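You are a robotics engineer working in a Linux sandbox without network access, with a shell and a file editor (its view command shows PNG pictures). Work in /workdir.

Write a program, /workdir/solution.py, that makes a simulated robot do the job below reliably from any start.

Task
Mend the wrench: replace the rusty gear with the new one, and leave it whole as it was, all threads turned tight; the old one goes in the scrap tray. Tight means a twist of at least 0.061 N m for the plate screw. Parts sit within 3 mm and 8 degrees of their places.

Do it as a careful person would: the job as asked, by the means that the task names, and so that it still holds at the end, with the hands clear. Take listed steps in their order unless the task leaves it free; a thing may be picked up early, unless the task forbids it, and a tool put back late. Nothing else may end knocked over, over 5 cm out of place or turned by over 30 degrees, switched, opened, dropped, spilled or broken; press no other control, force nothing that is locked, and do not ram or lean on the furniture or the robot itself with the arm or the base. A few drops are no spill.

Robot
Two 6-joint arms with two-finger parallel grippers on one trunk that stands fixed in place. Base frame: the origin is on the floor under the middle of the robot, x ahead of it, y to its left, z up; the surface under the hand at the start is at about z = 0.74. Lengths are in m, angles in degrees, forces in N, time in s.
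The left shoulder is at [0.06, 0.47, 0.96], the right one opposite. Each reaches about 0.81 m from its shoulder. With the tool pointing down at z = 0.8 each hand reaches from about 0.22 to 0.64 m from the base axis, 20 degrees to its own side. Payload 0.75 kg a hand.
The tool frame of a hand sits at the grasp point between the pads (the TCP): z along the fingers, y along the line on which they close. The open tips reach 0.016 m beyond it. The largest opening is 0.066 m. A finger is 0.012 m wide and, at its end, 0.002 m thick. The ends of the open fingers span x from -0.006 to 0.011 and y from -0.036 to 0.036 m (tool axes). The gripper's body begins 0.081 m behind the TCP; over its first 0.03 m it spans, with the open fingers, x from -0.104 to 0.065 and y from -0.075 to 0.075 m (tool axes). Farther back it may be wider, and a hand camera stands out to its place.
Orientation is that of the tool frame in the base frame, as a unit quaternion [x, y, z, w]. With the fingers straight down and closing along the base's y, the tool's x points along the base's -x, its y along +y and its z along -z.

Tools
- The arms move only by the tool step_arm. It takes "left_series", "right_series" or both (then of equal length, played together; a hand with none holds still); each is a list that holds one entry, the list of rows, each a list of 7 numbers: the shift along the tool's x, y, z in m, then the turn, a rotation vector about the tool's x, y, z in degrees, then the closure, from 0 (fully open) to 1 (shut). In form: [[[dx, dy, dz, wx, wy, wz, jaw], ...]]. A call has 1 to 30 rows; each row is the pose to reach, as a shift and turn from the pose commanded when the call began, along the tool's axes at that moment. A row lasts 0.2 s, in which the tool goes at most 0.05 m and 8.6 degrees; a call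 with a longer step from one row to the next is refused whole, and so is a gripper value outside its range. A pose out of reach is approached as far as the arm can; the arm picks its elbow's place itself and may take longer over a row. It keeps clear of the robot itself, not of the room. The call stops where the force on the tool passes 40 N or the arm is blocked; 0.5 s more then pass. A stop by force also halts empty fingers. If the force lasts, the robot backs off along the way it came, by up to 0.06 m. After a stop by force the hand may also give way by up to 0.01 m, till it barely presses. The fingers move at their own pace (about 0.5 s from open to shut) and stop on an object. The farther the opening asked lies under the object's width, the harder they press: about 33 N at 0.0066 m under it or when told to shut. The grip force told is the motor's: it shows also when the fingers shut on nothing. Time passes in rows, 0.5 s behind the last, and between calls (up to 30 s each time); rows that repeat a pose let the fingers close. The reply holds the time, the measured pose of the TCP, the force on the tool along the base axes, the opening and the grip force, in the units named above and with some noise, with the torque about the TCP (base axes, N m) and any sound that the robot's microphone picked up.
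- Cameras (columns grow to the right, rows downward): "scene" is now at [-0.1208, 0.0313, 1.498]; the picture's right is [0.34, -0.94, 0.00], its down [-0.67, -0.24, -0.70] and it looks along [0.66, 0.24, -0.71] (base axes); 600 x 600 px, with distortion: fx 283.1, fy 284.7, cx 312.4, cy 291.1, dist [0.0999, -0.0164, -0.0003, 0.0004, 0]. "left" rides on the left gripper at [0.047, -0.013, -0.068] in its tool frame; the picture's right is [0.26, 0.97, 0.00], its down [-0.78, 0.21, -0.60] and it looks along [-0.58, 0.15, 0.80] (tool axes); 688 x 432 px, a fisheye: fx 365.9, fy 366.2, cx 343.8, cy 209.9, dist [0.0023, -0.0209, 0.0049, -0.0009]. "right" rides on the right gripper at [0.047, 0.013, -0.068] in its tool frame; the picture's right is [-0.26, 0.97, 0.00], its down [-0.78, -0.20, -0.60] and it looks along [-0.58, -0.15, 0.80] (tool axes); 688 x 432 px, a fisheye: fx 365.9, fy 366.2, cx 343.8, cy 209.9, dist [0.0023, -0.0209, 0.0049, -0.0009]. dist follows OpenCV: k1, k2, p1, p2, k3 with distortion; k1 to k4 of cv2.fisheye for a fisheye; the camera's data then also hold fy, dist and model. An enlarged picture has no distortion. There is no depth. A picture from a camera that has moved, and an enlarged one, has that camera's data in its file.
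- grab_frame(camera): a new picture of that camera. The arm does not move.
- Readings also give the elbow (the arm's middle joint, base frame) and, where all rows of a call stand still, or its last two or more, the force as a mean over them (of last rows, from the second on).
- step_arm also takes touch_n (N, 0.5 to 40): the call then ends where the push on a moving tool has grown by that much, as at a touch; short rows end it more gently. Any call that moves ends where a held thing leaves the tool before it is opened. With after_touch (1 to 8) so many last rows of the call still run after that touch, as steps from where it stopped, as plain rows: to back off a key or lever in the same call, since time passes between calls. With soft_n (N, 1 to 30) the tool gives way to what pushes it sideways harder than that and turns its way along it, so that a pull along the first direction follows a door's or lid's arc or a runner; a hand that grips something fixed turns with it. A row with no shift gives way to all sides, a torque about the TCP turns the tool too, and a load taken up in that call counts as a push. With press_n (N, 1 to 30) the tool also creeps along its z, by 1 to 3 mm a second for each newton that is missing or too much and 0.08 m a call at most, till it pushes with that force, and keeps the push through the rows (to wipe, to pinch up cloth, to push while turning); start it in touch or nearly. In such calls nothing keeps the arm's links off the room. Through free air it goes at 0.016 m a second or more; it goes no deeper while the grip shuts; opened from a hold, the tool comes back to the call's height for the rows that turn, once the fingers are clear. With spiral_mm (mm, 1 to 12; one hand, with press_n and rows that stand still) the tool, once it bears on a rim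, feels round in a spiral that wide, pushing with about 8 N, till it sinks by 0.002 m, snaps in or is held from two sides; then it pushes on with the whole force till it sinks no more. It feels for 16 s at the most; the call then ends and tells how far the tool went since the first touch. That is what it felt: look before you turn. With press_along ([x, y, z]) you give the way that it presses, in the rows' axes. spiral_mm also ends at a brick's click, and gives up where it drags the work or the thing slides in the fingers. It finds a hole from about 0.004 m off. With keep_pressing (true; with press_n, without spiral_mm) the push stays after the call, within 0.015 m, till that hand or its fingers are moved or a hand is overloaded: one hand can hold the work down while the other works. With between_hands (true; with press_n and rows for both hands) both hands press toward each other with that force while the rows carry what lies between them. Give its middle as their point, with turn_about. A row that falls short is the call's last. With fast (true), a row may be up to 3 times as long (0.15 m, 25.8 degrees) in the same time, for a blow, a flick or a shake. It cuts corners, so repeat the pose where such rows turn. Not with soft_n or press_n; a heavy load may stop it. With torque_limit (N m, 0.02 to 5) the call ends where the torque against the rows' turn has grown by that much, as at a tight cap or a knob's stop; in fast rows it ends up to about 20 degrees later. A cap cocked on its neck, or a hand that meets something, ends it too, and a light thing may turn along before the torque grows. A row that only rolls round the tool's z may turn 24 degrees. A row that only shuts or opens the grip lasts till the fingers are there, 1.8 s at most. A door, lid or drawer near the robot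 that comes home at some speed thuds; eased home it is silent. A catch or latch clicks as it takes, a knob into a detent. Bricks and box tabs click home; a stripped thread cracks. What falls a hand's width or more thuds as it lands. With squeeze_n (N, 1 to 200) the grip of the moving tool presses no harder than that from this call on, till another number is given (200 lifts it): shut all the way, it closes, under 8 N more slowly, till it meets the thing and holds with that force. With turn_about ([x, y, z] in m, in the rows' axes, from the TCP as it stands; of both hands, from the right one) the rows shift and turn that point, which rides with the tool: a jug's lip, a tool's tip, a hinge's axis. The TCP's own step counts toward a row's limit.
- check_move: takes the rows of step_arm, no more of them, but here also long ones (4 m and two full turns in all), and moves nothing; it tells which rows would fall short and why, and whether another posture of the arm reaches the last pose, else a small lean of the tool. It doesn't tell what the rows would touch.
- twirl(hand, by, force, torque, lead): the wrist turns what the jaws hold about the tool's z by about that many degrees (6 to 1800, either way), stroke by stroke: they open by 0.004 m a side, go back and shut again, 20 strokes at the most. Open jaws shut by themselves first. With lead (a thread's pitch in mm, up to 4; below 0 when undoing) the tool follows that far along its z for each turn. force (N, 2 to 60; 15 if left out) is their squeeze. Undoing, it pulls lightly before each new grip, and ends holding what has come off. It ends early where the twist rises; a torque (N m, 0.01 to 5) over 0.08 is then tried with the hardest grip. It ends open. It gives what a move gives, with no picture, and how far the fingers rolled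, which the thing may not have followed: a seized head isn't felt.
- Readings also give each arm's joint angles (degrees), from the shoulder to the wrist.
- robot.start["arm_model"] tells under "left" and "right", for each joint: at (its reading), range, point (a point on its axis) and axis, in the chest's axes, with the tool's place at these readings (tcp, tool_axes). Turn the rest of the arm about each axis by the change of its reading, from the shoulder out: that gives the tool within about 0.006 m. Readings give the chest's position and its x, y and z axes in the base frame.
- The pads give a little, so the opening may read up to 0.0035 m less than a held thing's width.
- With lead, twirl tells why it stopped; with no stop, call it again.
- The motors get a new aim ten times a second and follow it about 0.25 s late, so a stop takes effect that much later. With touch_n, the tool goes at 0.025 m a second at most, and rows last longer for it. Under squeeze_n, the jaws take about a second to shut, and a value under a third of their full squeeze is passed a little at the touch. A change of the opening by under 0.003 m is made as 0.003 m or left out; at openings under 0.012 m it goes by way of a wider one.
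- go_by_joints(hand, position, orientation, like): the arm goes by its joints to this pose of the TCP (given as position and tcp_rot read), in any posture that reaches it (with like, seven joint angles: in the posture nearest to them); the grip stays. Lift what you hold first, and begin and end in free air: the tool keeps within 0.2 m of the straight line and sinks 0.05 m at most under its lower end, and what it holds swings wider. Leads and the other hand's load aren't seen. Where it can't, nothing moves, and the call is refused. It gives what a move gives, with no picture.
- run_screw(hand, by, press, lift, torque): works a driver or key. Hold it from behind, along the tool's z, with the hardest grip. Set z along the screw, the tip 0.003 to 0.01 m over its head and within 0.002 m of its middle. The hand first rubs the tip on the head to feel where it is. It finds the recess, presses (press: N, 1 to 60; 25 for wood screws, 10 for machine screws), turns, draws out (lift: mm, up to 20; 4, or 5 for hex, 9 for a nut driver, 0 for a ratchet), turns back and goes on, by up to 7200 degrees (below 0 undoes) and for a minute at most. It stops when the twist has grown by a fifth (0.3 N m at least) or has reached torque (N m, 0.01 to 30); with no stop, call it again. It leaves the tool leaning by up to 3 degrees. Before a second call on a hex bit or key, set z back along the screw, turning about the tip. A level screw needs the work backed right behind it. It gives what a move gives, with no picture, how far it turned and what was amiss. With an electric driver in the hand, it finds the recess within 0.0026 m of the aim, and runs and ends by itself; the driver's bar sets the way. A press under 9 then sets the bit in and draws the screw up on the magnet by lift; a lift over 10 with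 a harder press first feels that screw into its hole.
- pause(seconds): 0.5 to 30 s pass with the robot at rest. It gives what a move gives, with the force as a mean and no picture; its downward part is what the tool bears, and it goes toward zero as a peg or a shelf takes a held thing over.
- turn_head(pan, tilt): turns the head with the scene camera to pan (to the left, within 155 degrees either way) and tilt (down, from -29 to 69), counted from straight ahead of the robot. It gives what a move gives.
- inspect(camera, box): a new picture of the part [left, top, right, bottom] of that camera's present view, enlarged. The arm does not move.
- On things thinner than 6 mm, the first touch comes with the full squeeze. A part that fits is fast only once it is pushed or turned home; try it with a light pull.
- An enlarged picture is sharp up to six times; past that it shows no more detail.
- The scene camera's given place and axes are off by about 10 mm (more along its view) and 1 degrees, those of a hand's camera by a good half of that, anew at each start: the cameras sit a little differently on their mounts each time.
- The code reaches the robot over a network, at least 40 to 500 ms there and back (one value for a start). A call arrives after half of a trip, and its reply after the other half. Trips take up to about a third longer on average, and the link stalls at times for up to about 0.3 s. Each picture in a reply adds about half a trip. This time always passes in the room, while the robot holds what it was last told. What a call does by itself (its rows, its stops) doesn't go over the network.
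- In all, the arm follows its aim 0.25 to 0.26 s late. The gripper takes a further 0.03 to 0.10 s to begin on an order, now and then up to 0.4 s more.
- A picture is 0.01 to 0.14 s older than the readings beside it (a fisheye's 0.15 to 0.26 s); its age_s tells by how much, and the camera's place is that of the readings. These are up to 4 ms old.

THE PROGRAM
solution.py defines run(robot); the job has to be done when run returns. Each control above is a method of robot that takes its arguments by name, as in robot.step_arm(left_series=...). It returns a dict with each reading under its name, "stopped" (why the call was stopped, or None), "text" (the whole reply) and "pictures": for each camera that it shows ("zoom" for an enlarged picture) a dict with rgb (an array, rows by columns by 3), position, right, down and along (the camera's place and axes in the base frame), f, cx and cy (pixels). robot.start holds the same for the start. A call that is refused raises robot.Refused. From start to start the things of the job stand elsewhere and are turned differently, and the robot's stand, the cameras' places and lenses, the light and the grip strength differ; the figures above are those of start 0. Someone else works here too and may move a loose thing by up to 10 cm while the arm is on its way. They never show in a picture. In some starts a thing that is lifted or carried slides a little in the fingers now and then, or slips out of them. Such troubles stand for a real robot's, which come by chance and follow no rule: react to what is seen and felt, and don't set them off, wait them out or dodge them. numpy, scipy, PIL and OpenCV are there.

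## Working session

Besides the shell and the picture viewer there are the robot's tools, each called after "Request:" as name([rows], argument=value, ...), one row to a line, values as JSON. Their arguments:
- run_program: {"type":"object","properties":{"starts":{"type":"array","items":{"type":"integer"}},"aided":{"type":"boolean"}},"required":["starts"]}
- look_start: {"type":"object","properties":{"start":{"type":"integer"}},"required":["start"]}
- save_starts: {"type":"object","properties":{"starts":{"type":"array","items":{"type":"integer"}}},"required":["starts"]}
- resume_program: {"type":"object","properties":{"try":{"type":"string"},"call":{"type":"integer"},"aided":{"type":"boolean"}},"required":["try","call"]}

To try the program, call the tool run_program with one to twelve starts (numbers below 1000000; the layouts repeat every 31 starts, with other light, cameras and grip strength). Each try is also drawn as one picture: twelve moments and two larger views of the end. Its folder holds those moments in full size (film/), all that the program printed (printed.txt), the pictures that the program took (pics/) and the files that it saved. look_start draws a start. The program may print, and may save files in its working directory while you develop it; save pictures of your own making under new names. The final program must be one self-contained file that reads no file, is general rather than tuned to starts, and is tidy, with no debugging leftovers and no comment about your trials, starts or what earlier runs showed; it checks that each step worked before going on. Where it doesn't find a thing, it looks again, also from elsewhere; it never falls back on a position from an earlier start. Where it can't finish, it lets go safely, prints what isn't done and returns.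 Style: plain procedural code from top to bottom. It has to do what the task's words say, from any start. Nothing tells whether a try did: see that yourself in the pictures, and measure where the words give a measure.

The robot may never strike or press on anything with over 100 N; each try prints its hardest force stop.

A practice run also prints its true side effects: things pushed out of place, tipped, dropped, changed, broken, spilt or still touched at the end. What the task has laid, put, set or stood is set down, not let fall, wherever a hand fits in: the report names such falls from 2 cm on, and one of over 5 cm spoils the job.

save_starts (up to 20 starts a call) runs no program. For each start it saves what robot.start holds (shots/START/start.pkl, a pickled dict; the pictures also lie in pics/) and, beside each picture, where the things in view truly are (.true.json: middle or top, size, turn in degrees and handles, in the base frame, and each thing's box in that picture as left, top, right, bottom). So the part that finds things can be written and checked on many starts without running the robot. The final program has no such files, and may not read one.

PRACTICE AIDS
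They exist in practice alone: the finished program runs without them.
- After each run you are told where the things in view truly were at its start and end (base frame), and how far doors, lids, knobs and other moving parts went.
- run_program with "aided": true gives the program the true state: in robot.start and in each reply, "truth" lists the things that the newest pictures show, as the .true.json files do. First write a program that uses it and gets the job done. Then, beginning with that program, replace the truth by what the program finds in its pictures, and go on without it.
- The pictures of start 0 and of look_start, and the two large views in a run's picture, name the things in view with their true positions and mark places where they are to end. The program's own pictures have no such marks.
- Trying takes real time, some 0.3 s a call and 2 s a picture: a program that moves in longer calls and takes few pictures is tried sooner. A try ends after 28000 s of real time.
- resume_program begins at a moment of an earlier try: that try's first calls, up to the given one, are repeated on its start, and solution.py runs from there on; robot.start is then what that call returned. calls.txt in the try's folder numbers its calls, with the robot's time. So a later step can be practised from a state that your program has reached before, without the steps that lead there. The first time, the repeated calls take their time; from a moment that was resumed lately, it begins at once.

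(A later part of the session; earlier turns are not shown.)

```bash
cd /workdir; tail -22 runs/023_start0/log.txt | cut -c1-200; sed -n '/reach_screw near/,/inspect_screws/p' runs/023_start6/log.txt | grep -v ">> stroke" | cut -c1-215 | sed 's/  */ /g' | head -150
```

```text
[376] << patches []
[376] Traceback (most recent call last):
  File "solution.py", line 1483, in run
    move('plate',seat); step('covered')
    ~~~~^^^^^^^^^^^^^^
  File "solution.py", line 1242, in move
    take(name)
    ~~~~^^^^^^
  File "solution.py", line 1433, in g
    log('>>', f.__name__, *[x if isinstance(x, (str, int, float)) else getattr(x, '__name__', '') for x in a], k or ''); r = f(*a, **k)
                                                                                                                             ~^^^^^^^^^
  File "solution.py", line 1125, in take
    find(name)
    ~~~~^^^^^^
  File "solution.py", line 1433, in g
    log('>>', f.__name__, *[x if isinstance(x, (str, int, float)) else getattr(x, '__name__', '') for x in a], k or ''); r = f(*a, **k)
                                                                                                                             ~^^^^^^^^^
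  File "solution.py", line 1086, in find
    raise Unfinished(f"the {name} was not found")
<run_path>.Unfinished: the plate was not found

[377]    truth ratchet pawl (-1 -28 6) y0 t0; gear (-0 0 6) y0 t0; plate (-105 -61 0) y-90 t0; plate screw (-137 -49 -8) y-139 t0; plate screw (-138 -73 -8) y-146 t0; lever (-9 99 0) y-90 t0; rusty ge
[56] >> reach_screw near screw -160 
[57] glide miss [ 2.7 -1.5 -1.5] t 79.2 tool [ 1.07 99.96 87.5 -0.4 -0.59 -0.2 ] lag [-0. -0.6 -1.28 -0.02 0.57 -0.18] F [-0.1, 0.4, -4.7] T [0.0, -0.13, -0.02] w 0.0234 0.1
[59] glide miss [ 0. -2.2 3.7] t 86.9 tool [-12.95 -47.73 82.3 0.89 0.09 151.1 ] lag [ 0.31 0.17 -0.28 0.32 -0.23 -0.2 ] F [-12.4, 13.3, 0.5] T [-0.11, -0.04, 0.12] w 0.0234 0.0
[60] glide miss [ 0.4 -1. 5.6] t 88.3 tool [-13.35 -48.7 74.65 0.3 0.03 151.5 ] lag [ 0.16 -1.36 0.04 0.36 -0.05 0.41] F [14.4, -15.0, -2.3] T [0.08, 0.05, -0.07] w 0.0234 0.0
[61] glide miss [-0.5 -0.3 1.2] t 89.7 tool [-12.48 -49.48 69.14 0.33 -0.07 151.5 ] lag [ 0.06 -0.3 0.84 0.54 -0.72 0.24] F [-10.9, 13.0, 0.5] T [-0.07, 0.0, -0.03] w 0.0157 0.0
[62] steer miss [ 1.9 -2.8 -4.4] t 91.2 tool [-14.62 -47.22 55.17 1.23 0.74 151.5 ] lag [ 0.03 -0.21 0.76 0.32 -0.66 0.08] F [-8.19, 8.61, 1.77] T [-0.06, -0.11, 0.01] w 0.0157 0.1
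[63] steer miss [ 0.4 -0.8 0.2] t 92.6 tool [-13.21 -49.09 50.6 0.68 0.28 151.5 ] lag [-0. -0.17 0.45 0.33 -0.13 0.08] F [2.47, -2.36, 1.33] T [0.06, 0.12, 0.05] w 0.0157 0.0
[64] roll t 94.0 tool [-13.21 -49.09 50.6 0.68 0.28 151.5 ] lag [-0. -0.17 0.45 0.33 -0.13 -0.06] F [5.1, -5.0, 0.6] T [0.07, 0.09, 0.01] w 0.0157 0.0
[65] roll t 98.2 tool [-13.4 -46.59 51.13 1.31 0.89 111.3 ] lag [ 0.16 -0.58 1.35 0.31 -1.51 0.26] F [8.8, -7.3, 7.0] T [0.2, 0.22, -0.11] w 0.0063 27.5
[66] roll t 102.4 tool [-11.99 -47.23 49.71 0.96 0.51 152.3 ] lag [ 0.2 -0.53 0.98 0.36 -0.68 -0.54] F [-8.8, 9.5, 0.7] T [-0.08, -0.08, 0.11] w 0.0164 0.0
[67] steer miss [-0.6 -2.1 0.5] t 103.9 tool [-12.18 -47.73 49.78 0.77 0.57 151.8 ] lag [ 0.27 -0.55 1.04 0.56 -0.81 -0.4 ] F [-5.19, 5.8, 0.63] T [0.04, -0.05, 0.08] w 0.0164 0.0
[68] steer miss [-0.8 -1.5 -0.1] t 105.3 tool [-12.03 -48.38 50.4 0.67 0.54 151.8 ] lag [ 0.31 -0.67 1.39 0.63 -1.04 -0.51] F [-10.59, 11.53, 0.48] T [-0.04, -0.17, 0.07] w 0.0164 0.1
[69] steer miss [-0.6 -0.6 0. ] t 106.7 tool [-12.26 -49.18 50.3 0.58 0.41 151.7 ] lag [ 0.28 -0.71 1.46 0.73 -0.78 -0.58] F [1.69, -1.48, 1.14] T [0.14, 0.04, 0.02] w 0.0164 0.0
[70] relax t 107.7 tool [ -9.53 -52.65 55.07 -0.16 -0.21 151.4 ] lag [-0.02 -0.85 0.94 0.36 -0.76 -0.01] F [-8.6, 9.8, -0.4] T [-0.11, 0.0, -0.01] w 0.0164 0.0
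[71] roll t 111.9 tool [ -8.9 -53.7 57.67 -0.41 -0.31 111.2 ] lag [-0.01 -0.82 1.38 0.27 -0.98 0.27] F [-6.1, 6.5, 1.2] T [0.11, 0.03, -0.13] w 0.0 20.4
[72] roll t 116.1 tool [ -8.22 -53.45 56.49 -0.36 -0.57 152.1 ] lag [-0.02 -0.81 1.13 0.49 -0.6 -0.37] F [-1.9, 0.1, -0.3] T [-0.05, -0.1, 0.06] w 0.0161 0.0
[73] steer miss [-0.6 0.2 -3.2] t 117.6 tool [-12.16 -50.01 53.49 0.47 0.53 151.5 ] lag [ 0.02 -0.02 0.73 0.41 -0.11 -0.24] F [1.44, -1.39, 2.3] T [0.12, 0.03, 0.05] w 0.0161 0.0
[74] steer miss [ 0.7 -0.7 1.9] t 119.0 tool [-13.35 -49.19 48.35 0.85 0.88 151.5 ] lag [ 0.01 -0.42 0.91 0.46 -0.67 -0.25] F [-10.96, 11.75, 1.03] T [0.01, -0.02, 0.06] w 0.0161 0.2
[75] steer miss [-0.5 0. 1.4] t 120.4 tool [-12.3 -49.86 48.87 0.67 0.61 151.4 ] lag [ 0.03 -1.95 1.21 0.48 -0.61 -0.22] F [11.4, -12.28, -2.92] T [-0.03, 0.07, -0.04] w 0.0161 0.1
[76] steer miss [-0.1 -0.3 1.4] t 121.9 tool [-12.63 -49.62 48.87 0.79 0.67 151.4 ] lag [ 0.02 -2.2 1.43 0.55 -0.67 -0.22] F [7.22, -6.72, -4.01] T [-0.1, -0.05, -0.03] w 0.0161 0.1
[77] steer miss [ 0.6 -1.1 1. ] t 123.3 tool [-13.29 -48.84 49.28 0.97 0.9 151.5 ] lag [ 0.04 -2.41 1.66 0.5 -1.03 -0.19] F [2.68, -2.75, -4.55] T [-0.1, -0.04, -0.02] w 0.0161 0.0
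[78] relax t 124.3 tool [-11.25 -50.9 52.69 0.49 0.4 151.4 ] lag [-0.01 -1. 0.57 0.52 -0.54 -0.26] F [-6.0, 6.3, -1.5] T [-0.02, 0.07, -0.03] w 0.0161 0.1
[79] step_arm STOP stopped in row 4 (left hand): the held thing left the tool; the commanded pose is now the measured one []
[79] roll t 126.4 tool [ -10.61 -52.14 55.03 0.17 0.24 -151.3 ] lag [ 0.02 0.06 -0.13 -0.06 0.11 0.03] F [2.4, -4.4, 0.6] T [-0.03, 0.09, 0.07] w 0.0 21.8
[79] << stroke stopped in row 4 (left hand): the held thing left the tool; the commanded pose is now the measured one
[80] roll t 128.4 tool [-10.22 -53.12 56.52 -0.05 0.21 151.4 ] lag [ 0.02 0.01 0.27 -0.18 -0.06 0.1 ] F [6.3, -6.9, 1.0] T [0.11, 0.01, 0.09] w 0.0161 0.1
[81] steer miss [ 2.1 -1.9 -0.5] t 129.9 tool [-14.65 -48.14 50.81 1.26 1.45 151.3 ] lag [ 0.06 0.49 -0.19 -0.22 -0.1 0.24] F [-5.3, 6.02, 1.26] T [-0.12, -0.08, 0.01] w 0.0161 0.1
[82] steer miss [-0.2 0.4 -0.4] t 131.3 tool [-12.44 -50.3 50.65 0.81 0.89 151.3 ] lag [ 0.05 0.11 0.53 -0.13 -0.49 0.33] F [-1.55, 1.94, 1.45] T [0.08, 0.09, -0.01] w 0.0161 0.0
[83] relax t 132.3 tool [-11.49 -51.31 56.27 0.79 0.88 151.3 ] lag [ 0. -0.6 1.89 -0.11 -1.32 0.07] F [-11.9, 12.4, 0.6] T [-0.08, -0.05, 0.0] w 0.0161 0.1
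[84] roll t 136.5 tool [-13.76 -51.34 55.04 0.72 0.93 110.6 ] lag [-0.13 0.01 0.44 -0.2 -0.47 0.62] F [-8.9, 9.0, 0.5] T [-0.13, -0.02, -0.08] w 0.0 22.6
[85] roll t 140.7 tool [-13.51 -51.23 51.36 0.62 0.7 151.9 ] lag [-0.14 0.08 -0.41 -0.09 0.54 0.05] F [7.4, -8.8, -0.9] T [0.07, 0.11, 0.1] w 0.0161 0.1
[86] steer miss [ 0.3 -0.3 -0.4] t 142.2 tool [-13.01 -49.61 50.71 0.99 0.64 151.7 ] lag [-0.14 0.21 -0.27 -0.09 -0.12 -0.1 ] F [-7.04, 7.08, -0.39] T [-0.09, -0.07, 0.13] w 0.0161 0.0
[87] relax t 143.2 tool [-13.73 -49.1 48.59 1.03 0.69 151.7 ] lag [-0.02 -0.27 -0.28 -0.1 0.6 0.08] F [12.7, -14.3, -0.7] T [-0.03, 0.09, 0.07] w 0.0161 0.1
[88] roll t 147.4 tool [-12.76 -48.33 49.27 1. 0.71 111.3 ] lag [ 0.12 -0.25 -0.18 -0.14 0.49 0.57] F [-5.0, 4.5, -0.1] T [-0.27, -0.19, -0.06] w 0.007 28.5
[89] roll t 151.4 tool [-12.6 -47.22 49.28 1.11 0.75 151.9 ] lag [ 0.19 -0.11 -0.46 -0.09 0.53 0.2 ] F [10.1, -9.7, -1.3] T [0.1, 0.03, 0.11] w 0.0157 0.0
[90] steer miss [-1.4 0.3 -3.5] t 152.8 tool [-11.39 -50.04 53.79 0.24 0.38 151.5 ] lag [ 0.24 -0.81 -0.18 -0.02 0.07 0.15] F [7.61, -7.98, -3.28] T [-0.02, -0.14, 0.06] w 0.0157 0.0
[91] steer miss [-0.2 0.1 -1.5] t 154.2 tool [-12.53 -49.89 51.83 0.37 0.76 151.5 ] lag [ 0.28 0.31 0.14 -0.18 -0.01 0.15] F [-8.23, 8.99, 1.14] T [0.06, -0.04, 0.05] w 0.0157 0.0
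[92] steer miss [ 0.4 -0.4 2.1] t 155.6 tool [-13.13 -49.41 48.17 0.4 0.78 151.5 ] lag [ 0.32 0.38 -0.39 -0.22 0.6 0.18] F [6.97, -6.49, 3.29] T [0.0, -0.09, 0.05] w 0.0157 0.1
[93] steer miss [2. 0.1 1.5] t 157.1 tool [-14.68 -49.97 48.76 0.62 0.86 151.3 ] lag [ 0.18 -1.26 -0.15 -0.18 -0.15 0.21] F [1.23, -0.71, -4.34] T [-0.14, -0.02, 0.02] w 0.0157 0.0
[94] steer miss [-0.5 0.5 -2.3] t 158.5 tool [-12.35 -50.32 52.62 0.57 0.23 151.3 ] lag [ 0.15 -1.3 0.39 -0.05 -0.3 0.29] F [7.62, -7.07, -3.54] T [0.03, 0.13, -0.1] w 0.0157 0.1
[95] relax t 159.5 tool [-13.84 -48.7 52.61 0.94 0.6 151.3 ] lag [ 0.01 -0.21 0.04 -0.18 -0.22 0.17] F [-6.5, 7.0, -0.7] T [-0.09, -0.05, 0.0] w 0.0157 0.0
[96] roll t 163.8 tool [-12.85 -48.97 53.41 0.73 0.37 110.6 ] lag [ 0.05 -0.08 -0.07 -0.15 0.06 0.95] F [-9.0, 8.5, 0.5] T [-0.1, -0.12, -0.09] w 0.0063 28.2
[97] roll t 167.9 tool [-11.95 -48.8 52.12 0.63 0.17 152.6 ] lag [ 0.1 -0.06 -0.35 -0.06 0.54 -0.23] F [6.6, -6.3, 0.3] T [0.07, 0.02, 0.11] w 0.0164 0.0
[98] steer miss [-0.7 0. -1.9] t 169.4 tool [-12.15 -49.79 52.23 0.4 0.18 151.7 ] lag [ 0.09 0.39 -0.21 0.05 0.13 -0.24] F [-3.62, 4.04, 0.94] T [0.1, 0.01, 0.1] w 0.0164 0.1
[99] steer miss [ 0.3 -0.1 -1.4] t 170.8 tool [-13.04 -49.7 51.67 0.56 0.55 151.4 ] lag [ 0.08 0.22 0.37 -0.1 -0.44 0.02] F [-10.9, 10.99, 1.06] T [-0.02, -0.12, 0.07] w 0.0164 0.0
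[100] steer miss [ 0.7 -0.3 2.1] t 172.3 tool [-13.47 -49.49 48.16 0.5 0.56 151.4 ] lag [ 0.08 0.28 -0.14 -0.16 0.44 0.06] F [7.7, -8.09, 3.37] T [0.03, 0.0, 0.06] w 0.0161 0.1
[101] steer miss [ 0.2 -0.5 -1.3] t 173.7 tool [-13.05 -49.23 51.6 0.25 0.16 151.4 ] lag [ 0.09 -0.59 -0.96 -0.05 0.6 0.08] F [13.35, -13.92, -3.34] T [0.03, 0.13, 0.12] w 0.0164 0.1
[102] steer miss [-1.2 1.2 -0. ] t 175.1 tool [-11.83 -50.76 50.35 -0.2 -0.25 151.3 ] lag [ 0.07 0.61 -1.12 -0.03 0.86 0.15] F [3.75, -3.89, 0.27] T [0.05, 0.06, 0.12] w 0.0164 0.1
[103] relax t 176.1 tool [-11.86 -50.72 51.24 -0.15 -0.23 151.3 ] lag [-0. -0.09 -0.67 -0.07 0.09 0.02] F [-4.9, 5.3, -2.1] T [-0.03, 0.02, 0.08] w 0.0164 0.1
[104] roll t 180.4 tool [-12.02 -51.16 51.83 -0.11 -0.01 110.7 ] lag [ 0. -0.36 -0.01 -0.21 -0.48 0.71] F [9.7, -9.6, 1.7] T [0.15, 0.22, -0.09] w 0.007 27.6
[105] roll t 184.4 tool [-10.76 -51.43 52.27 -0.23 -0.46 152.2 ] lag [-0.01 -0.22 -0.21 0.05 -0.03 -0.09] F [-6.1, 8.1, -0.5] T [-0.02, -0.11, 0.1] w 0.0161 0.1
[106] steer miss [ 0.8 -0.4 0.8] t 185.8 tool [-13.56 -49.41 49.48 0.41 0.49 151.2 ] lag [ 0. 0.29 0.09 -0.17 -0.2 0.31] F [-9.11, 9.22, 1.61] T [-0.13, -0.04, -0.01] w 0.0161 0.0
[107] steer miss [ 0.4 -0.2 0.7] t 187.2 tool [-13.27 -49.51 49.62 0.25 0.16 151.2 ] lag [-0.03 -0.73 -0.53 -0.03 0.54 0.36] F [11.4, -12.25, -2.74] T [0.01, 0.1, 0.05] w 0.0161 0.0
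[108] relax t 188.2 tool [-13.16 -49.61 49.82 0.23 0.15 151.2 ] lag [ 0. -0.12 -0.9 -0.08 0.04 0.08] F [-4.1, 4.7, -2.5] T [-0.01, 0.03, 0.06] w 0.0161 0.1
[109] roll t 192.4 tool [-12.65 -49.54 50.53 0.27 0.16 110.7 ] lag [ 0.04 -0.23 -0.54 -0.07 -0.24 0.57] F [-13.4, 14.2, 0.4] T [-0.14, -0.04, -0.1] w 0.0073 28.1
[110] roll t 196.6 tool [ -9.7 -52.61 54.12 -0.47 -0.59 152.2 ] lag [ 0.03 -0.22 0.14 -0.02 0.12 -0.22] F [4.3, -4.8, -0.1] T [0.02, 0.1, 0.07] w 0.0164 0.0
[111] steer miss [ 0.3 -0.7 -0.1] t 198.1 tool [-13.15 -49.09 50.41 0.4 0.24 151.6 ] lag [ 0.02 0.71 -0.55 0.03 0.62 -0.12] F [2.69, -2.86, 1.36] T [0.09, 0.11, 0.08] w 0.0164 0.0
[112] relax t 199.1 tool [-12.03 -50.36 52.64 0.09 0.04 151.2 ] lag [ 0.02 -0.12 -0.6 -0.13 -0. 0.39] F [-5.7, 6.5, -1.2] T [0.04, 0.07, 0.01] w 0.0164 0.1
[113] roll t 203.3 tool [-12.15 -50.63 53.4 0.05 0.15 110.8 ] lag [ 0.03 -0.18 -0.33 -0.24 -0.26 0.87] F [5.2, -6.8, -0.1] T [0.11, 0.15, -0.1] w 0.0066 28.2
[114] roll t 207.5 tool [-10.7 -51.17 55.75 -0.03 -0.17 152.4 ] lag [ 0.04 -0.18 0.13 -0.06 -0.44 -0.02] F [-1.1, 1.0, 0.2] T [0.01, 0.04, 0.11] w 0.0157 0.0
[115] steer miss [ 0.3 -0.4 -2.3] t 208.9 tool [-13.14 -49.41 52.59 0.37 0.42 151.4 ] lag [ 0.04 0.66 -0.35 -0.08 0.3 0.1 ] F [4.59, -5.67, 0.74] T [-0.04, -0.13, 0.12] w 0.0157 0.0
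[116] steer miss [ 0.2 -0. -0.7] t 210.3 tool [-12.95 -49.81 50.97 0.54 0.59 151.3 ] lag [ 0.04 0.2 0.63 -0.1 -0.84 0.18] F [-11.66, 11.72, 1.3] T [0.0, -0.14, 0.1] w 0.0157 0.2
[117] relax t 211.4 tool [-13.43 -49.29 49.17 0.67 0.64 151.2 ] lag [-0.02 -0.41 -0.19 -0.02 0.24 0.17] F [5.4, -6.1, -2.1] T [-0.1, 0.02, 0.08] w 0.0157 0.2
[118] roll t 215.6 tool [-12.75 -47.99 49.96 0.67 0.7 110.8 ] lag [ 0.13 -0.22 -0.43 -0.06 0.24 0.67] F [0.9, -1.0, -1.1] T [-0.13, -0.09, -0.09] w 0.007 28.3
[119] set_jaws t 217.1 tool [-12.65 -47.9 49.96 0.67 0.69 110.9 ] lag [ 0.14 -0.22 -0.43 -0.05 0.24 0.59] F [0.9, 0.09, -1.43] T [-0.05, 0.04, -0.04] w 0.0161 0.0
[119] >> reach_screw far screw -160 
[120] steer miss [0.6 0.6 6. ] t 218.5 tool [-13.26 -48.44 58.26 0.46 0.64 110.9 ] lag [ 0.1 -0.98 -0.46 -0.17 0.13 0.17] F [4.07, -4.49, -4.31] T [-0.05, -0.11, 0.02] w 0.0161 0.1
[121] steer miss [ 0.8 0.2 -3.7] t 219.9 tool [-13.53 -48.05 67.99 0.34 0.55 110.9 ] lag [ 0.1 -0.75 -0.57 -0.29 -0.01 0.22] F [4.98, -5.97, -3.94] T [0.08, 0.01, 0.0] w 0.0161 0.2
[124] glide miss [ 0.9 -1.7 4.2] t 231.5 tool [ 9.69 -47.38 66.07 -2.06 -1.65 153. ] lag [-0.21 -0.84 -0.24 -0.13 0.16 0.1 ] F [8.5, -9.0, -1.9] T [0.09, 0.06, 0.11] w 0.0161 0.1
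[125] steer miss [ -0.2 0.3 -16.7] t 232.9 tool [ 10.72 -49.22 67. -2.58 -1.91 153.1 ] lag [-0.14 -0.78 -0.19 -0.31 0.11 0.47] F [4.91, -5.26, -2.3] T [0.12, 0.04, -0.1] w 0.0161 0.0
[126] steer miss [ 0.6 -0.5 -7. ] t 234.3 tool [ 10.08 -48.58 57.75 -2.05 -1.4 153.1 ] lag [-0.08 0.15 0.45 -0.35 -0.5 0.52] F [-9.65, 9.8, 1.44] T [-0.02, 0.02, -0.1] w 0.0161 0.1
[127] steer miss [ 0.5 -2.2 -1.8] t 235.7 tool [ 10.13 -47.05 52.64 -1.57 -1.43 153. ] lag [-0.03 0.25 0.12 -0.04 -0.2 0.61] F [-9.49, 9.87, 1.65] T [-0.14, -0.02, -0.02] w 0.0161 0.1
[128] steer miss [ 0.5 -1. -0.1] t 237.1 tool [ 10.19 -48.14 50.94 -1.88 -1.34 153.1 ] lag [ 0.05 0.21 0.23 -0.3 -0.49 0.62] F [-12.11, 12.18, 1.44] T [0.16, 0.05, -0.09] w 0.0161 0.0
[129] roll t 238.5 tool [ 10.19 -48.14 50.94 -1.88 -1.34 153.1 ] lag [ 0.05 0.21 0.23 -0.3 -0.49 0.86] F [-12.7, 12.3, 2.2] T [0.1, 0.04, -0.13] w 0.0161 0.1
[130] steer miss [ 0. -0.6 -0.8] t 239.9 tool [ 10.59 -48.52 51.13 -1.98 -1.47 153.3 ] lag [ 0.12 0.24 0.21 -0.28 -0.35 0.54] F [-12.27, 12.26, 0.88] T [-0.03, -0.11, -0.08] w 0.0161 0.1
[131] steer miss [-0. -0.5 -0.6] t 241.4 tool [ 10.67 -48.6 50.93 -1.97 -1.46 153.3 ] lag [ 0.19 0.25 0.33 -0.31 -0.51 0.53] F [-12.82, 13.3, 0.8] T [-0.11, -0.02, -0.04] w 0.0161 0.0
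[132] relax t 242.5 tool [ 12.05 -50.17 55.17 -2.13 -1.64 153.4 ] lag [-0.02 -0.85 1.53 -0.21 -1.16 0.49] F [-4.8, 4.6, -0.5] T [0.05, 0.07, -0.05] w 0.0161 0.1
[133] roll t 246.8 tool [ 13.54 -47.47 53.28 -2.18 -1.67 113.5 ] lag [ 0.27 -0.45 0.37 -0.23 -0.34 0.61] F [-6.2, 7.0, -0.7] T [0.0, 0.02, -0.06] w 0.0 21.4
[134] roll t 251.0 tool [ 13.34 -47.64 51.85 -2.27 -1.69 154.2 ] lag [ 0.27 -0.41 0.02 -0.29 0.04 0.07] F [4.8, -5.3, -2.1] T [-0.01, -0.05, 0.11] w 0.0161 0.0
[135] steer miss [-0.4 0.6 -2.5] t 252.4 tool [ 11.01 -49.63 52.83 -2.34 -1.46 153.5 ] lag [ 0.21 0.26 0.22 -0.15 -0.34 0.07] F [-6.25, 6.64, 0.42] T [-0.08, -0.06, 0.08] w 0.0161 0.1
[136] steer miss [-0.5 -0.9 -0.8] t 253.8 tool [ 11.13 -48.23 51.12 -1.92 -1.46 153.3 ] lag [ 0.3 0.29 0.22 -0.19 -0.33 0.25] F [-9.15, 9.44, 1.56] T [-0.12, -0.05, 0.01] w 0.0161 0.1
[137] steer miss [ 0. -0.4 -0.4] t 255.2 tool [ 10.63 -48.84 50.65 -1.81 -1.42 153.2 ] lag [ 0.29 0.12 0.63 -0.12 -0.67 0.24] F [-12.5, 13.39, 1.29] T [-0.08, -0.05, -0.01] w 0.0161 0.1
[138] relax t 256.2 tool [ 10.33 -48.46 48.52 -1.83 -1.44 153.2 ] lag [ 0. -0.37 -0.05 -0.21 0.33 0.31] F [13.1, -12.2, 1.4] T [0.09, 0.14, 0.04] w 0.0161 0.1
[139] roll t 260.4 tool [ 11.09 -49.03 49.75 -1.89 -1.52 112.9 ] lag [ 0.02 -0.57 0.58 -0.2 -0.01 0.59] F [8.3, -8.8, 0.8] T [-0.03, -0.06, -0.11] w 0.0066 28.0
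[140] roll t 264.6 tool [ 9.78 -50.04 52.27 -1.98 -1.58 153.7 ] lag [-0.14 -0.15 0.23 -0.21 0.03 0.1 ] F [8.6, -8.0, 0.1] T [0.11, 0.02, 0.06] w 0.0157 0.1
[141] steer miss [-0.9 1.1 -1.4] t 265.9 tool [ 11.41 -50.25 51.63 -2.08 -2.06 153. ] lag [-0.14 0.32 0.07 -0.23 0.25 0.38] F [0.29, -0.67, 0.94] T [0.03, 0.08, 0.05] w 0.0157 0.0
[142] steer miss [-0.1 -0. 1.8] t 267.4 tool [ 10.61 -49.16 48.5 -1.87 -1.91 153. ] lag [-0.14 0.45 -0.55 -0.2 0.6 0.42] F [6.0, -6.65, 0.73] T [0.03, 0.1, 0.01] w 0.0157 0.1
[143] steer miss [-1.7 1.9 -3.8] t 268.8 tool [ 12.1 -50.87 54.04 -2.45 -2.46 153. ] lag [-0.16 -0.74 -0.66 -0.19 0.64 0.45] F [10.81, -11.11, -2.88] T [0.05, 0.12, -0.05] w 0.0157 0.1
[144] steer miss [ 0.9 -0.9 -3.2] t 270.2 tool [ 9.62 -48.34 53.46 -1.77 -1.73 153.1 ] lag [-0.15 0.66 -0.8 -0.25 -0.04 0.51] F [-7.05, 6.74, 0.55] T [-0.1, -0.02, -0.07] w 0.0157 0.2
[145] steer miss [-0.3 0.5 -2.2] t 271.6 tool [ 10.83 -49.67 52.51 -1.89 -1.88 153. ] lag [-0.16 0.31 0.1 -0.21 -0.44 0.58] F [-12.43, 12.13, 1.44] T [-0.05, 0.02, -0.1] w 0.0157 0.0
[146] relax t 272.7 tool [ 9.55 -48.26 52.58 -1.51 -1.48 153. ] lag [ 0.01 -0.37 0.24 -0.24 -0.37 0.41] F [-6.8, 5.0, -0.3] T [-0.05, -0.02, 0.03] w 0.0157 0.0
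[147] step_arm STOP stopped in row 16 (left hand): the held thing left the tool; the commanded pose is now the measured one []
[147] roll t 277.4 tool [ 9.82 -50.78 54.8 -1.91 -1.86 112.9 ] lag [-0.02 -0.05 0.09 0.05 -0.06 -0. ] F [-2.9, 2.6, 0.6] T [-0.11, -0.09, -0.1] w 0.0 21.6
[147] << stroke stopped in row 16 (left hand): the held thing left the tool; the commanded pose is now the measured one
[148] roll t 281.6 tool [ 10.89 -51.58 55.73 -2.08 -2.1 153.1 ] lag [-0.01 -0.14 0.44 0.1 -0.03 -0.15] F [6.4, -6.4, 0.7] T [0.06, 0.08, 0.09] w 0.0161 0.1
[149] steer miss [ 2. -1.7 1.6] t 283.0 tool [ 8.69 -47.73 48.68 -0.83 -1.26 153. ] lag [-0.06 -0.02 0.78 0.1 -0.6 0.07] F [-10.57, 10.93, 1.07] T [-0.06, -0.11, -0.01] w 0.0161 0.1
[150] steer miss [ 1.5 -1.2 2. ] t 284.5 tool [ 9.17 -48.22 48.3 -0.98 -1.43 153. ] lag [-0.12 -1.22 0.68 0.16 -0.46 0.08] F [12.68, -13.29, -2.13] T [0.09, 0.07, 0.05] w 0.0161 0.1
[151] steer miss [ 1.3 -0.5 0.5] t 285.9 tool [ 9.25 -48.8 49.78 -1.25 -1.67 153. ] lag [-0.2 -0.97 0.09 0.17 -0.12 0.11] F [13.72, -14.47, -3.39] T [0.01, 0.07, 0.1] w 0.0161 0.1
[152] steer miss [-0.8 1.7 -3.9] t 287.2 tool [ 11.28 -50.95 54.17 -1.77 -2.19 153. ] lag [-0.28 -0.89 0.77 0.16 -0.59 0.15] F [-0.53, -0.43, -1.88] T [0.08, 0.1, 0.11] w 0.0161 0.1
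[153] steer miss [ 1.2 -0.8 2. ] t 288.7 tool [ 9.31 -48.52 48.33 -1.51 -1.9 153. ] lag [-0.31 0.95 -1.16 0.13 1.12 0.23] F [6.96, -7.41, 2.64] T [-0.09, -0.17, -0.05] w 0.0157 0.0
[154] relax t 289.7 tool [ 9.47 -49.66 48.81 -1.75 -1.94 153. ] lag [-0.02 0.7 -0.27 -0.01 -0.3 0.02] F [-1.2, 0.4, 3.6] T [0.14, 0.01, 0.03] w 0.0161 0.1
[155] roll t 294.0 tool [ 10.87 -49.37 49.01 -1.78 -2.15 112.5 ] lag [ 0.05 0.63 -0.1 0.11 -0.23 0.54] F [3.2, -3.0, 4.2] T [0.1, 0.1, -0.11] w 0.007 28.0
[156] roll t 298.0 tool [ 7.44 -52.34 48.43 -1.67 -1.97 153.2 ] lag [-0.37 0.4 0.26 0.09 -0.57 -0.05] F [-14.0, 11.8, 1.9] T [-0.05, 0.01, 0.09] w 0.0161 0.3
[157] steer miss [2.1 3. 1.6] t 299.4 tool [ 8.31 -52.23 48.66 -1.66 -2.19 153.1 ] lag [-0.56 -0.01 0.27 -0.32 -0.1 0.05] F [5.87, -8.12, 1.19] T [0.04, 0.1, 0.02] w 0.0157 0.0
[158] steer miss [-2.7 -2. 1.8] t 300.9 tool [ 13.12 -47.31 48.48 -1.41 -2.38 153.5 ] lag [-0.2 -0.18 0.24 -0.13 -0.01 0.06] F [5.03, -5.75, -0.47] T [-0.06, 0.03, 0.05] w 0.0161 0.1
[159] steer miss [-2.7 -2. 1.9] t 302.4 tool [ 13.07 -47.32 48.36 -1.51 -2.31 153.3 ] lag [-0.14 -0.31 0.12 0.65 0.15 -0.1 ] F [12.32, -12.51, -0.59] T [0.06, -0.11, 0.06] w 0.0161 0.0
[160] steer miss [-0.8 -2.3 1.6] t 303.9 tool [ 11.41 -46.94 48.68 -1.77 -1.68 153.2 ] lag [ 0.03 -0.22 -0.36 0.28 0.13 0.14] F [11.35, -10.94, -1.02] T [-0.02, -0.17, 0.03] w 0.0161 0.0
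[161] steer miss [-0.9 -0.9 -1.2] t 305.3 tool [ 11.5 -48.23 51.47 -2.05 -1.62 153.2 ] lag [ 0.12 -0.37 0.17 0.28 -0.55 0.08] F [-4.66, 5.23, -1.69] T [-0.07, -0.16, -0.08] w 0.0161 0.0
[162] relax t 306.3 tool [ 11.36 -49. 50.66 -2.31 -1.6 153.1 ] lag [ 0.09 0.72 -0.15 -0.01 0.29 0.23] F [-3.5, 3.1, 1.6] T [0.0, -0.08, 0.09] w 0.0161 0.1
[163] roll t 310.6 tool [ 11.79 -48.74 50.54 -2.14 -1.57 112.5 ] lag [ 0.1 0.45 0.38 0.1 -0.1 0.72] F [-0.9, 1.8, 6.5] T [0.0, -0.15, -0.11] w 0.007 27.9
[164] roll t 314.8 tool [ 6.94 -51.21 48.34 -1.73 -1.16 153.8 ] lag [-0.4 0.14 0.59 0.1 -0.58 -0.14] F [-11.3, 10.7, 2.0] T [0.05, 0.08, 0.08] w 0.0161 0.0
[165] steer miss [ 0.3 -0.7 1.8] t 316.2 tool [ 10.27 -48.63 48.5 -1.41 -1.7 153.1 ] lag [-0.3 -0.08 0.58 -0.03 -0.24 0.19] F [-1.51, 0.8, 0.71] T [-0.12, -0.05, 0.06] w 0.0161 0.0
[166] steer miss [-0.1 0.1 1.6] t 317.7 tool [ 10.65 -49.28 48.68 -1.71 -1.68 153.1 ] lag [-0.26 -0.26 0.63 0.01 -0.11 0.23] F [3.98, -5.17, 0.54] T [0.14, 0.02, 0.07] w 0.0161 0.0
[167] steer miss [ 0. -0.1 2. ] t 319.1 tool [ 10.54 -49.08 48.3 -1.7 -1.67 153.1 ] lag [-0.26 -0.36 0.45 0.08 0.08 0.23] F [12.29, -13.46, 1.23] T [0.16, 0.03, 0.07] w 0.0157 0.1
[168] steer miss [ 0.4 -0.5 2. ] t 320.4 tool [ 10.23 -48.76 48.28 -1.61 -1.6 153.1 ] lag [-0.26 -0.56 0.45 0.1 -0.11 0.26] F [2.74, -3.3, -0.06] T [0.14, 0.13, -0.07] w 0.0161 0.6
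[169] steer miss [ 0.1 -0.7 1.9] t 321.9 tool [ 10.52 -48.56 48.38 -1.61 -1.61 153.1 ] lag [-0.23 -0.74 0.47 0.11 -0.11 0.31] F [2.78, -3.19, -0.96] T [-0.06, -0.09, -0.07] w 0.0157 0.0
[170] relax t 322.9 tool [ 10.6 -48.56 48.29 -1.78 -1.8 153.1 ] lag [ 0.09 1.08 -0.72 0.1 0.53 0.18] F [9.4, -9.2, 6.8] T [0.2, 0.12, 0.01] w 0.0161 0.2
[171] roll t 327.1 tool [ 11.7 -48.15 48.47 -1.57 -1.71 112.7 ] lag [ 0.16 0.54 0.39 0.18 -0.25 0.6 ] F [2.5, -2.4, 6.0] T [0.09, 0.03, -0.11] w 0.0073 28.4
[172] roll t 331.4 tool [ 5.69 -51.54 48.37 -1.27 -1.39 153.6 ] lag [-0.48 0.65 0.17 0.19 -0.58 -0.37] F [-4.4, 3.2, 5.0] T [0.15, 0.17, 0.12] w 0.0164 0.4
[173] steer miss [2.2 2.6 1.9] t 332.8 tool [ 8.28 -51.88 48.34 -1.5 -2.09 153.3 ] lag [-0.65 -0. -0.04 -0.32 0.16 -0.2 ] F [9.38, -11.99, 2.31] T [0.05, 0.18, 0.13] w 0.0161 0.0
[174] steer miss [2.1 2.6 1.9] t 334.3 tool [ 8.35 -51.88 48.35 -1.5 -2.11 153. ] lag [-0.84 -0.2 -0.02 -0.35 0.12 -0.01] F [7.01, -9.89, -0.04] T [-0.08, -0.05, 0.12] w 0.0157 0.1
[175] steer miss [-2.6 -3.5 1.9] t 335.7 tool [ 13.04 -45.84 48.35 -1.31 -2.16 153.5 ] lag [-0.36 -0.08 -0.63 -0.31 0.41 0.19] F [4.42, -6.34, -0.37] T [0.08, 0.19, -0.03] w 0.0164 0.2
[176] steer miss [-2.7 -0. 0.3] t 337.1 tool [ 13.11 -49.05 49.99 -2.2 -2.13 153.4 ] lag [-0.28 -0.23 -0.39 0.11 0.42 -0.14] F [5.13, -6.01, -1.55] T [0.11, 0.03, 0.08] w 0.0161 0.0
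[177] steer miss [-1.2 -0.4 -2.1] t 338.5 tool [ 11.83 -48.74 52.36 -2.06 -1.63 153.3 ] lag [-0.18 -0.29 0.17 -0.06 -0.28 -0.07] F [-5.13, 4.47, -1.47] T [-0.11, -0.01, 0.12] w 0.0161 0.1
[178] relax t 339.5 tool [ 10.54 -47.44 48.35 -1.77 -1.44 153.2 ] lag [ 0.02 0.8 -0.55 -0.01 0.65 0.08] F [8.7, -8.4, 6.8] T [0.15, 0.07, 0.11] w 0.0164 0.4
[179] roll t 343.8 tool [ 11.01 -47.12 49.05 -1.55 -1.22 112.5 ] lag [ 0.08 0.31 0.56 -0.02 -0.29 0.79] F [-11.4, 11.9, 1.8] T [-0.03, -0.17, -0.09] w 0.007 28.1
[180] roll t 347.9 tool [ 7.88 -50.43 48.53 -1.51 -1.37 153.6 ] lag [-0.41 0.32 0.45 0.14 -0.11 0.07] F [2.5, -4.0, 2.0] T [0.1, 0.03, 0.06] w 0.0157 0.1
[181] steer miss [ 0.9 -1.7 2.1] t 349.3 tool [ 9.69 -47.74 48.22 -0.97 -1.69 153.1 ] lag [-0.41 -0.02 0.35 0.11 -0.15 0.07] F [3.95, -4.82, 1.84] T [0.1, 0.12, 0.12] w 0.0157 0.1
[182] steer miss [ 0.9 -2.4 1.7] t 350.8 tool [ 9.73 -46.94 48.55 -1.1 -1.39 153.1 ] lag [-0.3 -0.14 0.28 0.01 -0.43 0.2 ] F [-2.82, 1.82, -0.03] T [0.09, -0.06, 0.07] w 0.0157 0.1
[183] steer miss [ 0.6 -1.8 1.8] t 352.2 tool [ 10.05 -47.51 48.45 -1.51 -1.5 153. ] lag [-0.24 -0.01 -0.32 0.05 0.07 0.33] F [10.08, -10.69, 1.23] T [0.22, 0.05, 0.09] w 0.0161 0.2
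[184] steer miss [ 0.7 -0.3 0.3] t 353.6 tool [ 9.91 -48.87 49.94 -1.79 -1.48 153. ] lag [-0.24 -0.18 -0.04 -0.04 -0.46 0.35] F [-7.2, 6.88, -0.64] T [0.05, -0.04, -0.02] w 0.0157 0.1
[185] relax t 354.5 tool [ 9.38 -48.03 48.53 -1.59 -1.34 153. ] lag [ 0.05 0.79 -0.08 0.06 -0.07 0.15] F [-12.4, 11.4, 2.3] T [-0.09, -0.05, 0.03] w 0.0157 0.2
[186] roll t 358.8 tool [ 11.11 -46.94 48.74 -1.47 -1.35 112.7 ] lag [ 0.22 0.48 0.57 0.16 -0.49 0.56] F [7.8, -6.8, 8.4] T [0.19, 0.12, -0.11] w 0.007 27.6
[187] step_arm STOP stopped in row 15 (left hand): the arm was blocked (hand on something outside); the commanded pose is now the measured one []
[187] roll t 362.5 tool [ 6.91 -35.99 49.79 0.71 0.62 -132.8 ] lag [ 0.01 0.08 -0.17 -0.01 0.13 0.06] F [-12.3, 13.2, 0.7] T [-0.11, -0.08, 0.08] w 0.0168 1.8
[188] steer miss [ -9.2 -11.9 2. ] t 365.5 tool [ 19.77 -37.51 48.31 -0.99 -1.87 154.9 ] lag [ 1.18 0.1 -0.54 0.74 -0.02 -0.57] F [-3.86, 8.6, 1.61] T [0.15, 0.21, 0.06] w 0.015 0.1
[189] steer miss [-10.9 -8.4 -2.6] t 366.9 tool [ 21.57 -40.58 52.91 -2.68 -1.5 154.4 ] lag [ 2.07 -0.65 -0.03 1.36 -0.04 -0.69] F [4.03, 2.8, 0.89] T [0.29, 0.17, -0.07] w 0.0147 0.2
[190] steer miss [-11.1 -8.4 -2.5] t 368.2 tool [ 21.78 -40.46 52.75 -3.13 -1.28 154.2 ] lag [ 2.91 1. -0.42 1.88 0.75 -0.77] F [9.67, 0.62, 6.25] T [0.28, 0.03, 0.0] w 0.0147 0.1
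[191] steer miss [-10.9 -8.1 -2.3] t 369.6 tool [ 21.63 -40.62 52.61 -3.42 -1.12 153.7 ] lag [ 3.72 1.31 -0.68 2.26 0.88 -0.37] F [6.16, 6.6, 4.93] T [0.29, -0.1, 0.05] w 0.0143 0.1
[192] steer miss [-10.8 -7.9 -2.3] t 371.1 tool [ 21.52 -40.82 52.53 -3.52 -1.09 153.7 ] lag [ 4.49 1.56 -0.8 2.55 0.98 -0.42] F [6.46, 8.66, 8.26] T [0.37, 0.03, -0.08] w 0.014 0.1
[193] relax t 372.1 tool [ 22.05 -40.17 52.47 -3.74 -1. 153.8 ] lag [ 1.77 0.15 -0.32 0.96 0.67 -0.33] F [9.3, -2.5, 3.7] T [0.13, -0.08, 0.0] w 0.015 0.0
[194] roll t 376.3 tool [ 7.63 -54.9 50.83 -4.52 -0.46 112.2 ] lag [ 0.08 0.3 -0.97 0.1 1.4 -0.24] F [-1.8, 3.0, -1.0] T [-0.06, -0.05, -0.08] w 0.0 21.7
[195] roll t 380.5 tool [ 9.22 -53.83 55.72 -4.32 -0.48 154.9 ] lag [ 0.21 0.25 0.08 0.27 0.27 -0.94] F [-5.9, 7.2, 1.3] T [0.07, 0.13, 0.09] w 0.0161 0.4
[196] steer miss [-0.8 2.6 -3.2] t 381.9 tool [ 11.55 -51.28 53.44 -3.58 -1.12 153.6 ] lag [ 0.41 0.62 -0.02 -0.01 1.13 -0.58] F [-2.93, 3.69, 1.82] T [-0.09, -0.03, 0.09] w 0.0161 0.0
[197] steer miss [2.2 1.6 1.2] t 383.3 tool [ 8.68 -50.53 49.1 -2.68 -0.65 153. ] lag [ 0.37 0.19 0.39 0.04 0.34 -0.37] F [-10.07, 10.28, 1.21] T [-0.08, -0.06, -0.02] w 0.0161 0.0
[198] steer miss [1.8 1.1 0. ] t 384.7 tool [ 8.99 -50.18 50.27 -2.37 -0.84 153.1 ] lag [ 0.4 -1.14 0.71 -0.19 0.15 -0.3 ] F [-1.48, 2.31, -2.44] T [-0.08, -0.07, -0.07] w 0.0161 0.1
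[199] steer miss [1.3 0.7 0.8] t 386.1 tool [ 9.47 -49.81 49.49 -2.21 -1.13 153.1 ] lag [ 0.42 -1.09 0.46 -0.19 0.57 -0.27] F [13.84, -12.9, -2.66] T [0.04, 0.13, -0.09] w 0.0161 0.0
[200] steer miss [ 1. 2. -0.1] t 387.5 tool [ 9.59 -51.12 50.34 -2.2 -1.5 153. ] lag [ 0.31 -1.11 0.65 -0.13 0.44 -0.27] F [2.49, -1.92, -2.53] T [0.03, 0.11, -0.11] w 0.0161 0.0
[201] relax t 388.6 tool [ 7.49 -53.88 51.46 -2.13 -1.77 152.6 ] lag [ 1.2 -0.29 0.49 0.4 0.44 -0.45] F [-3.1, 6.3, 0.9] T [0.06, 0.18, 0.01] w 0.0164 0.9
[202] roll t 392.8 tool [ 10.93 -48.4 51.38 -1.71 -1.88 112.5 ] lag [ 1.68 0.05 -0.21 0.76 0.57 0.01] F [4.7, 0.2, 3.2] T [0.04, -0.21, -0.09] w 0.007 27.6
```

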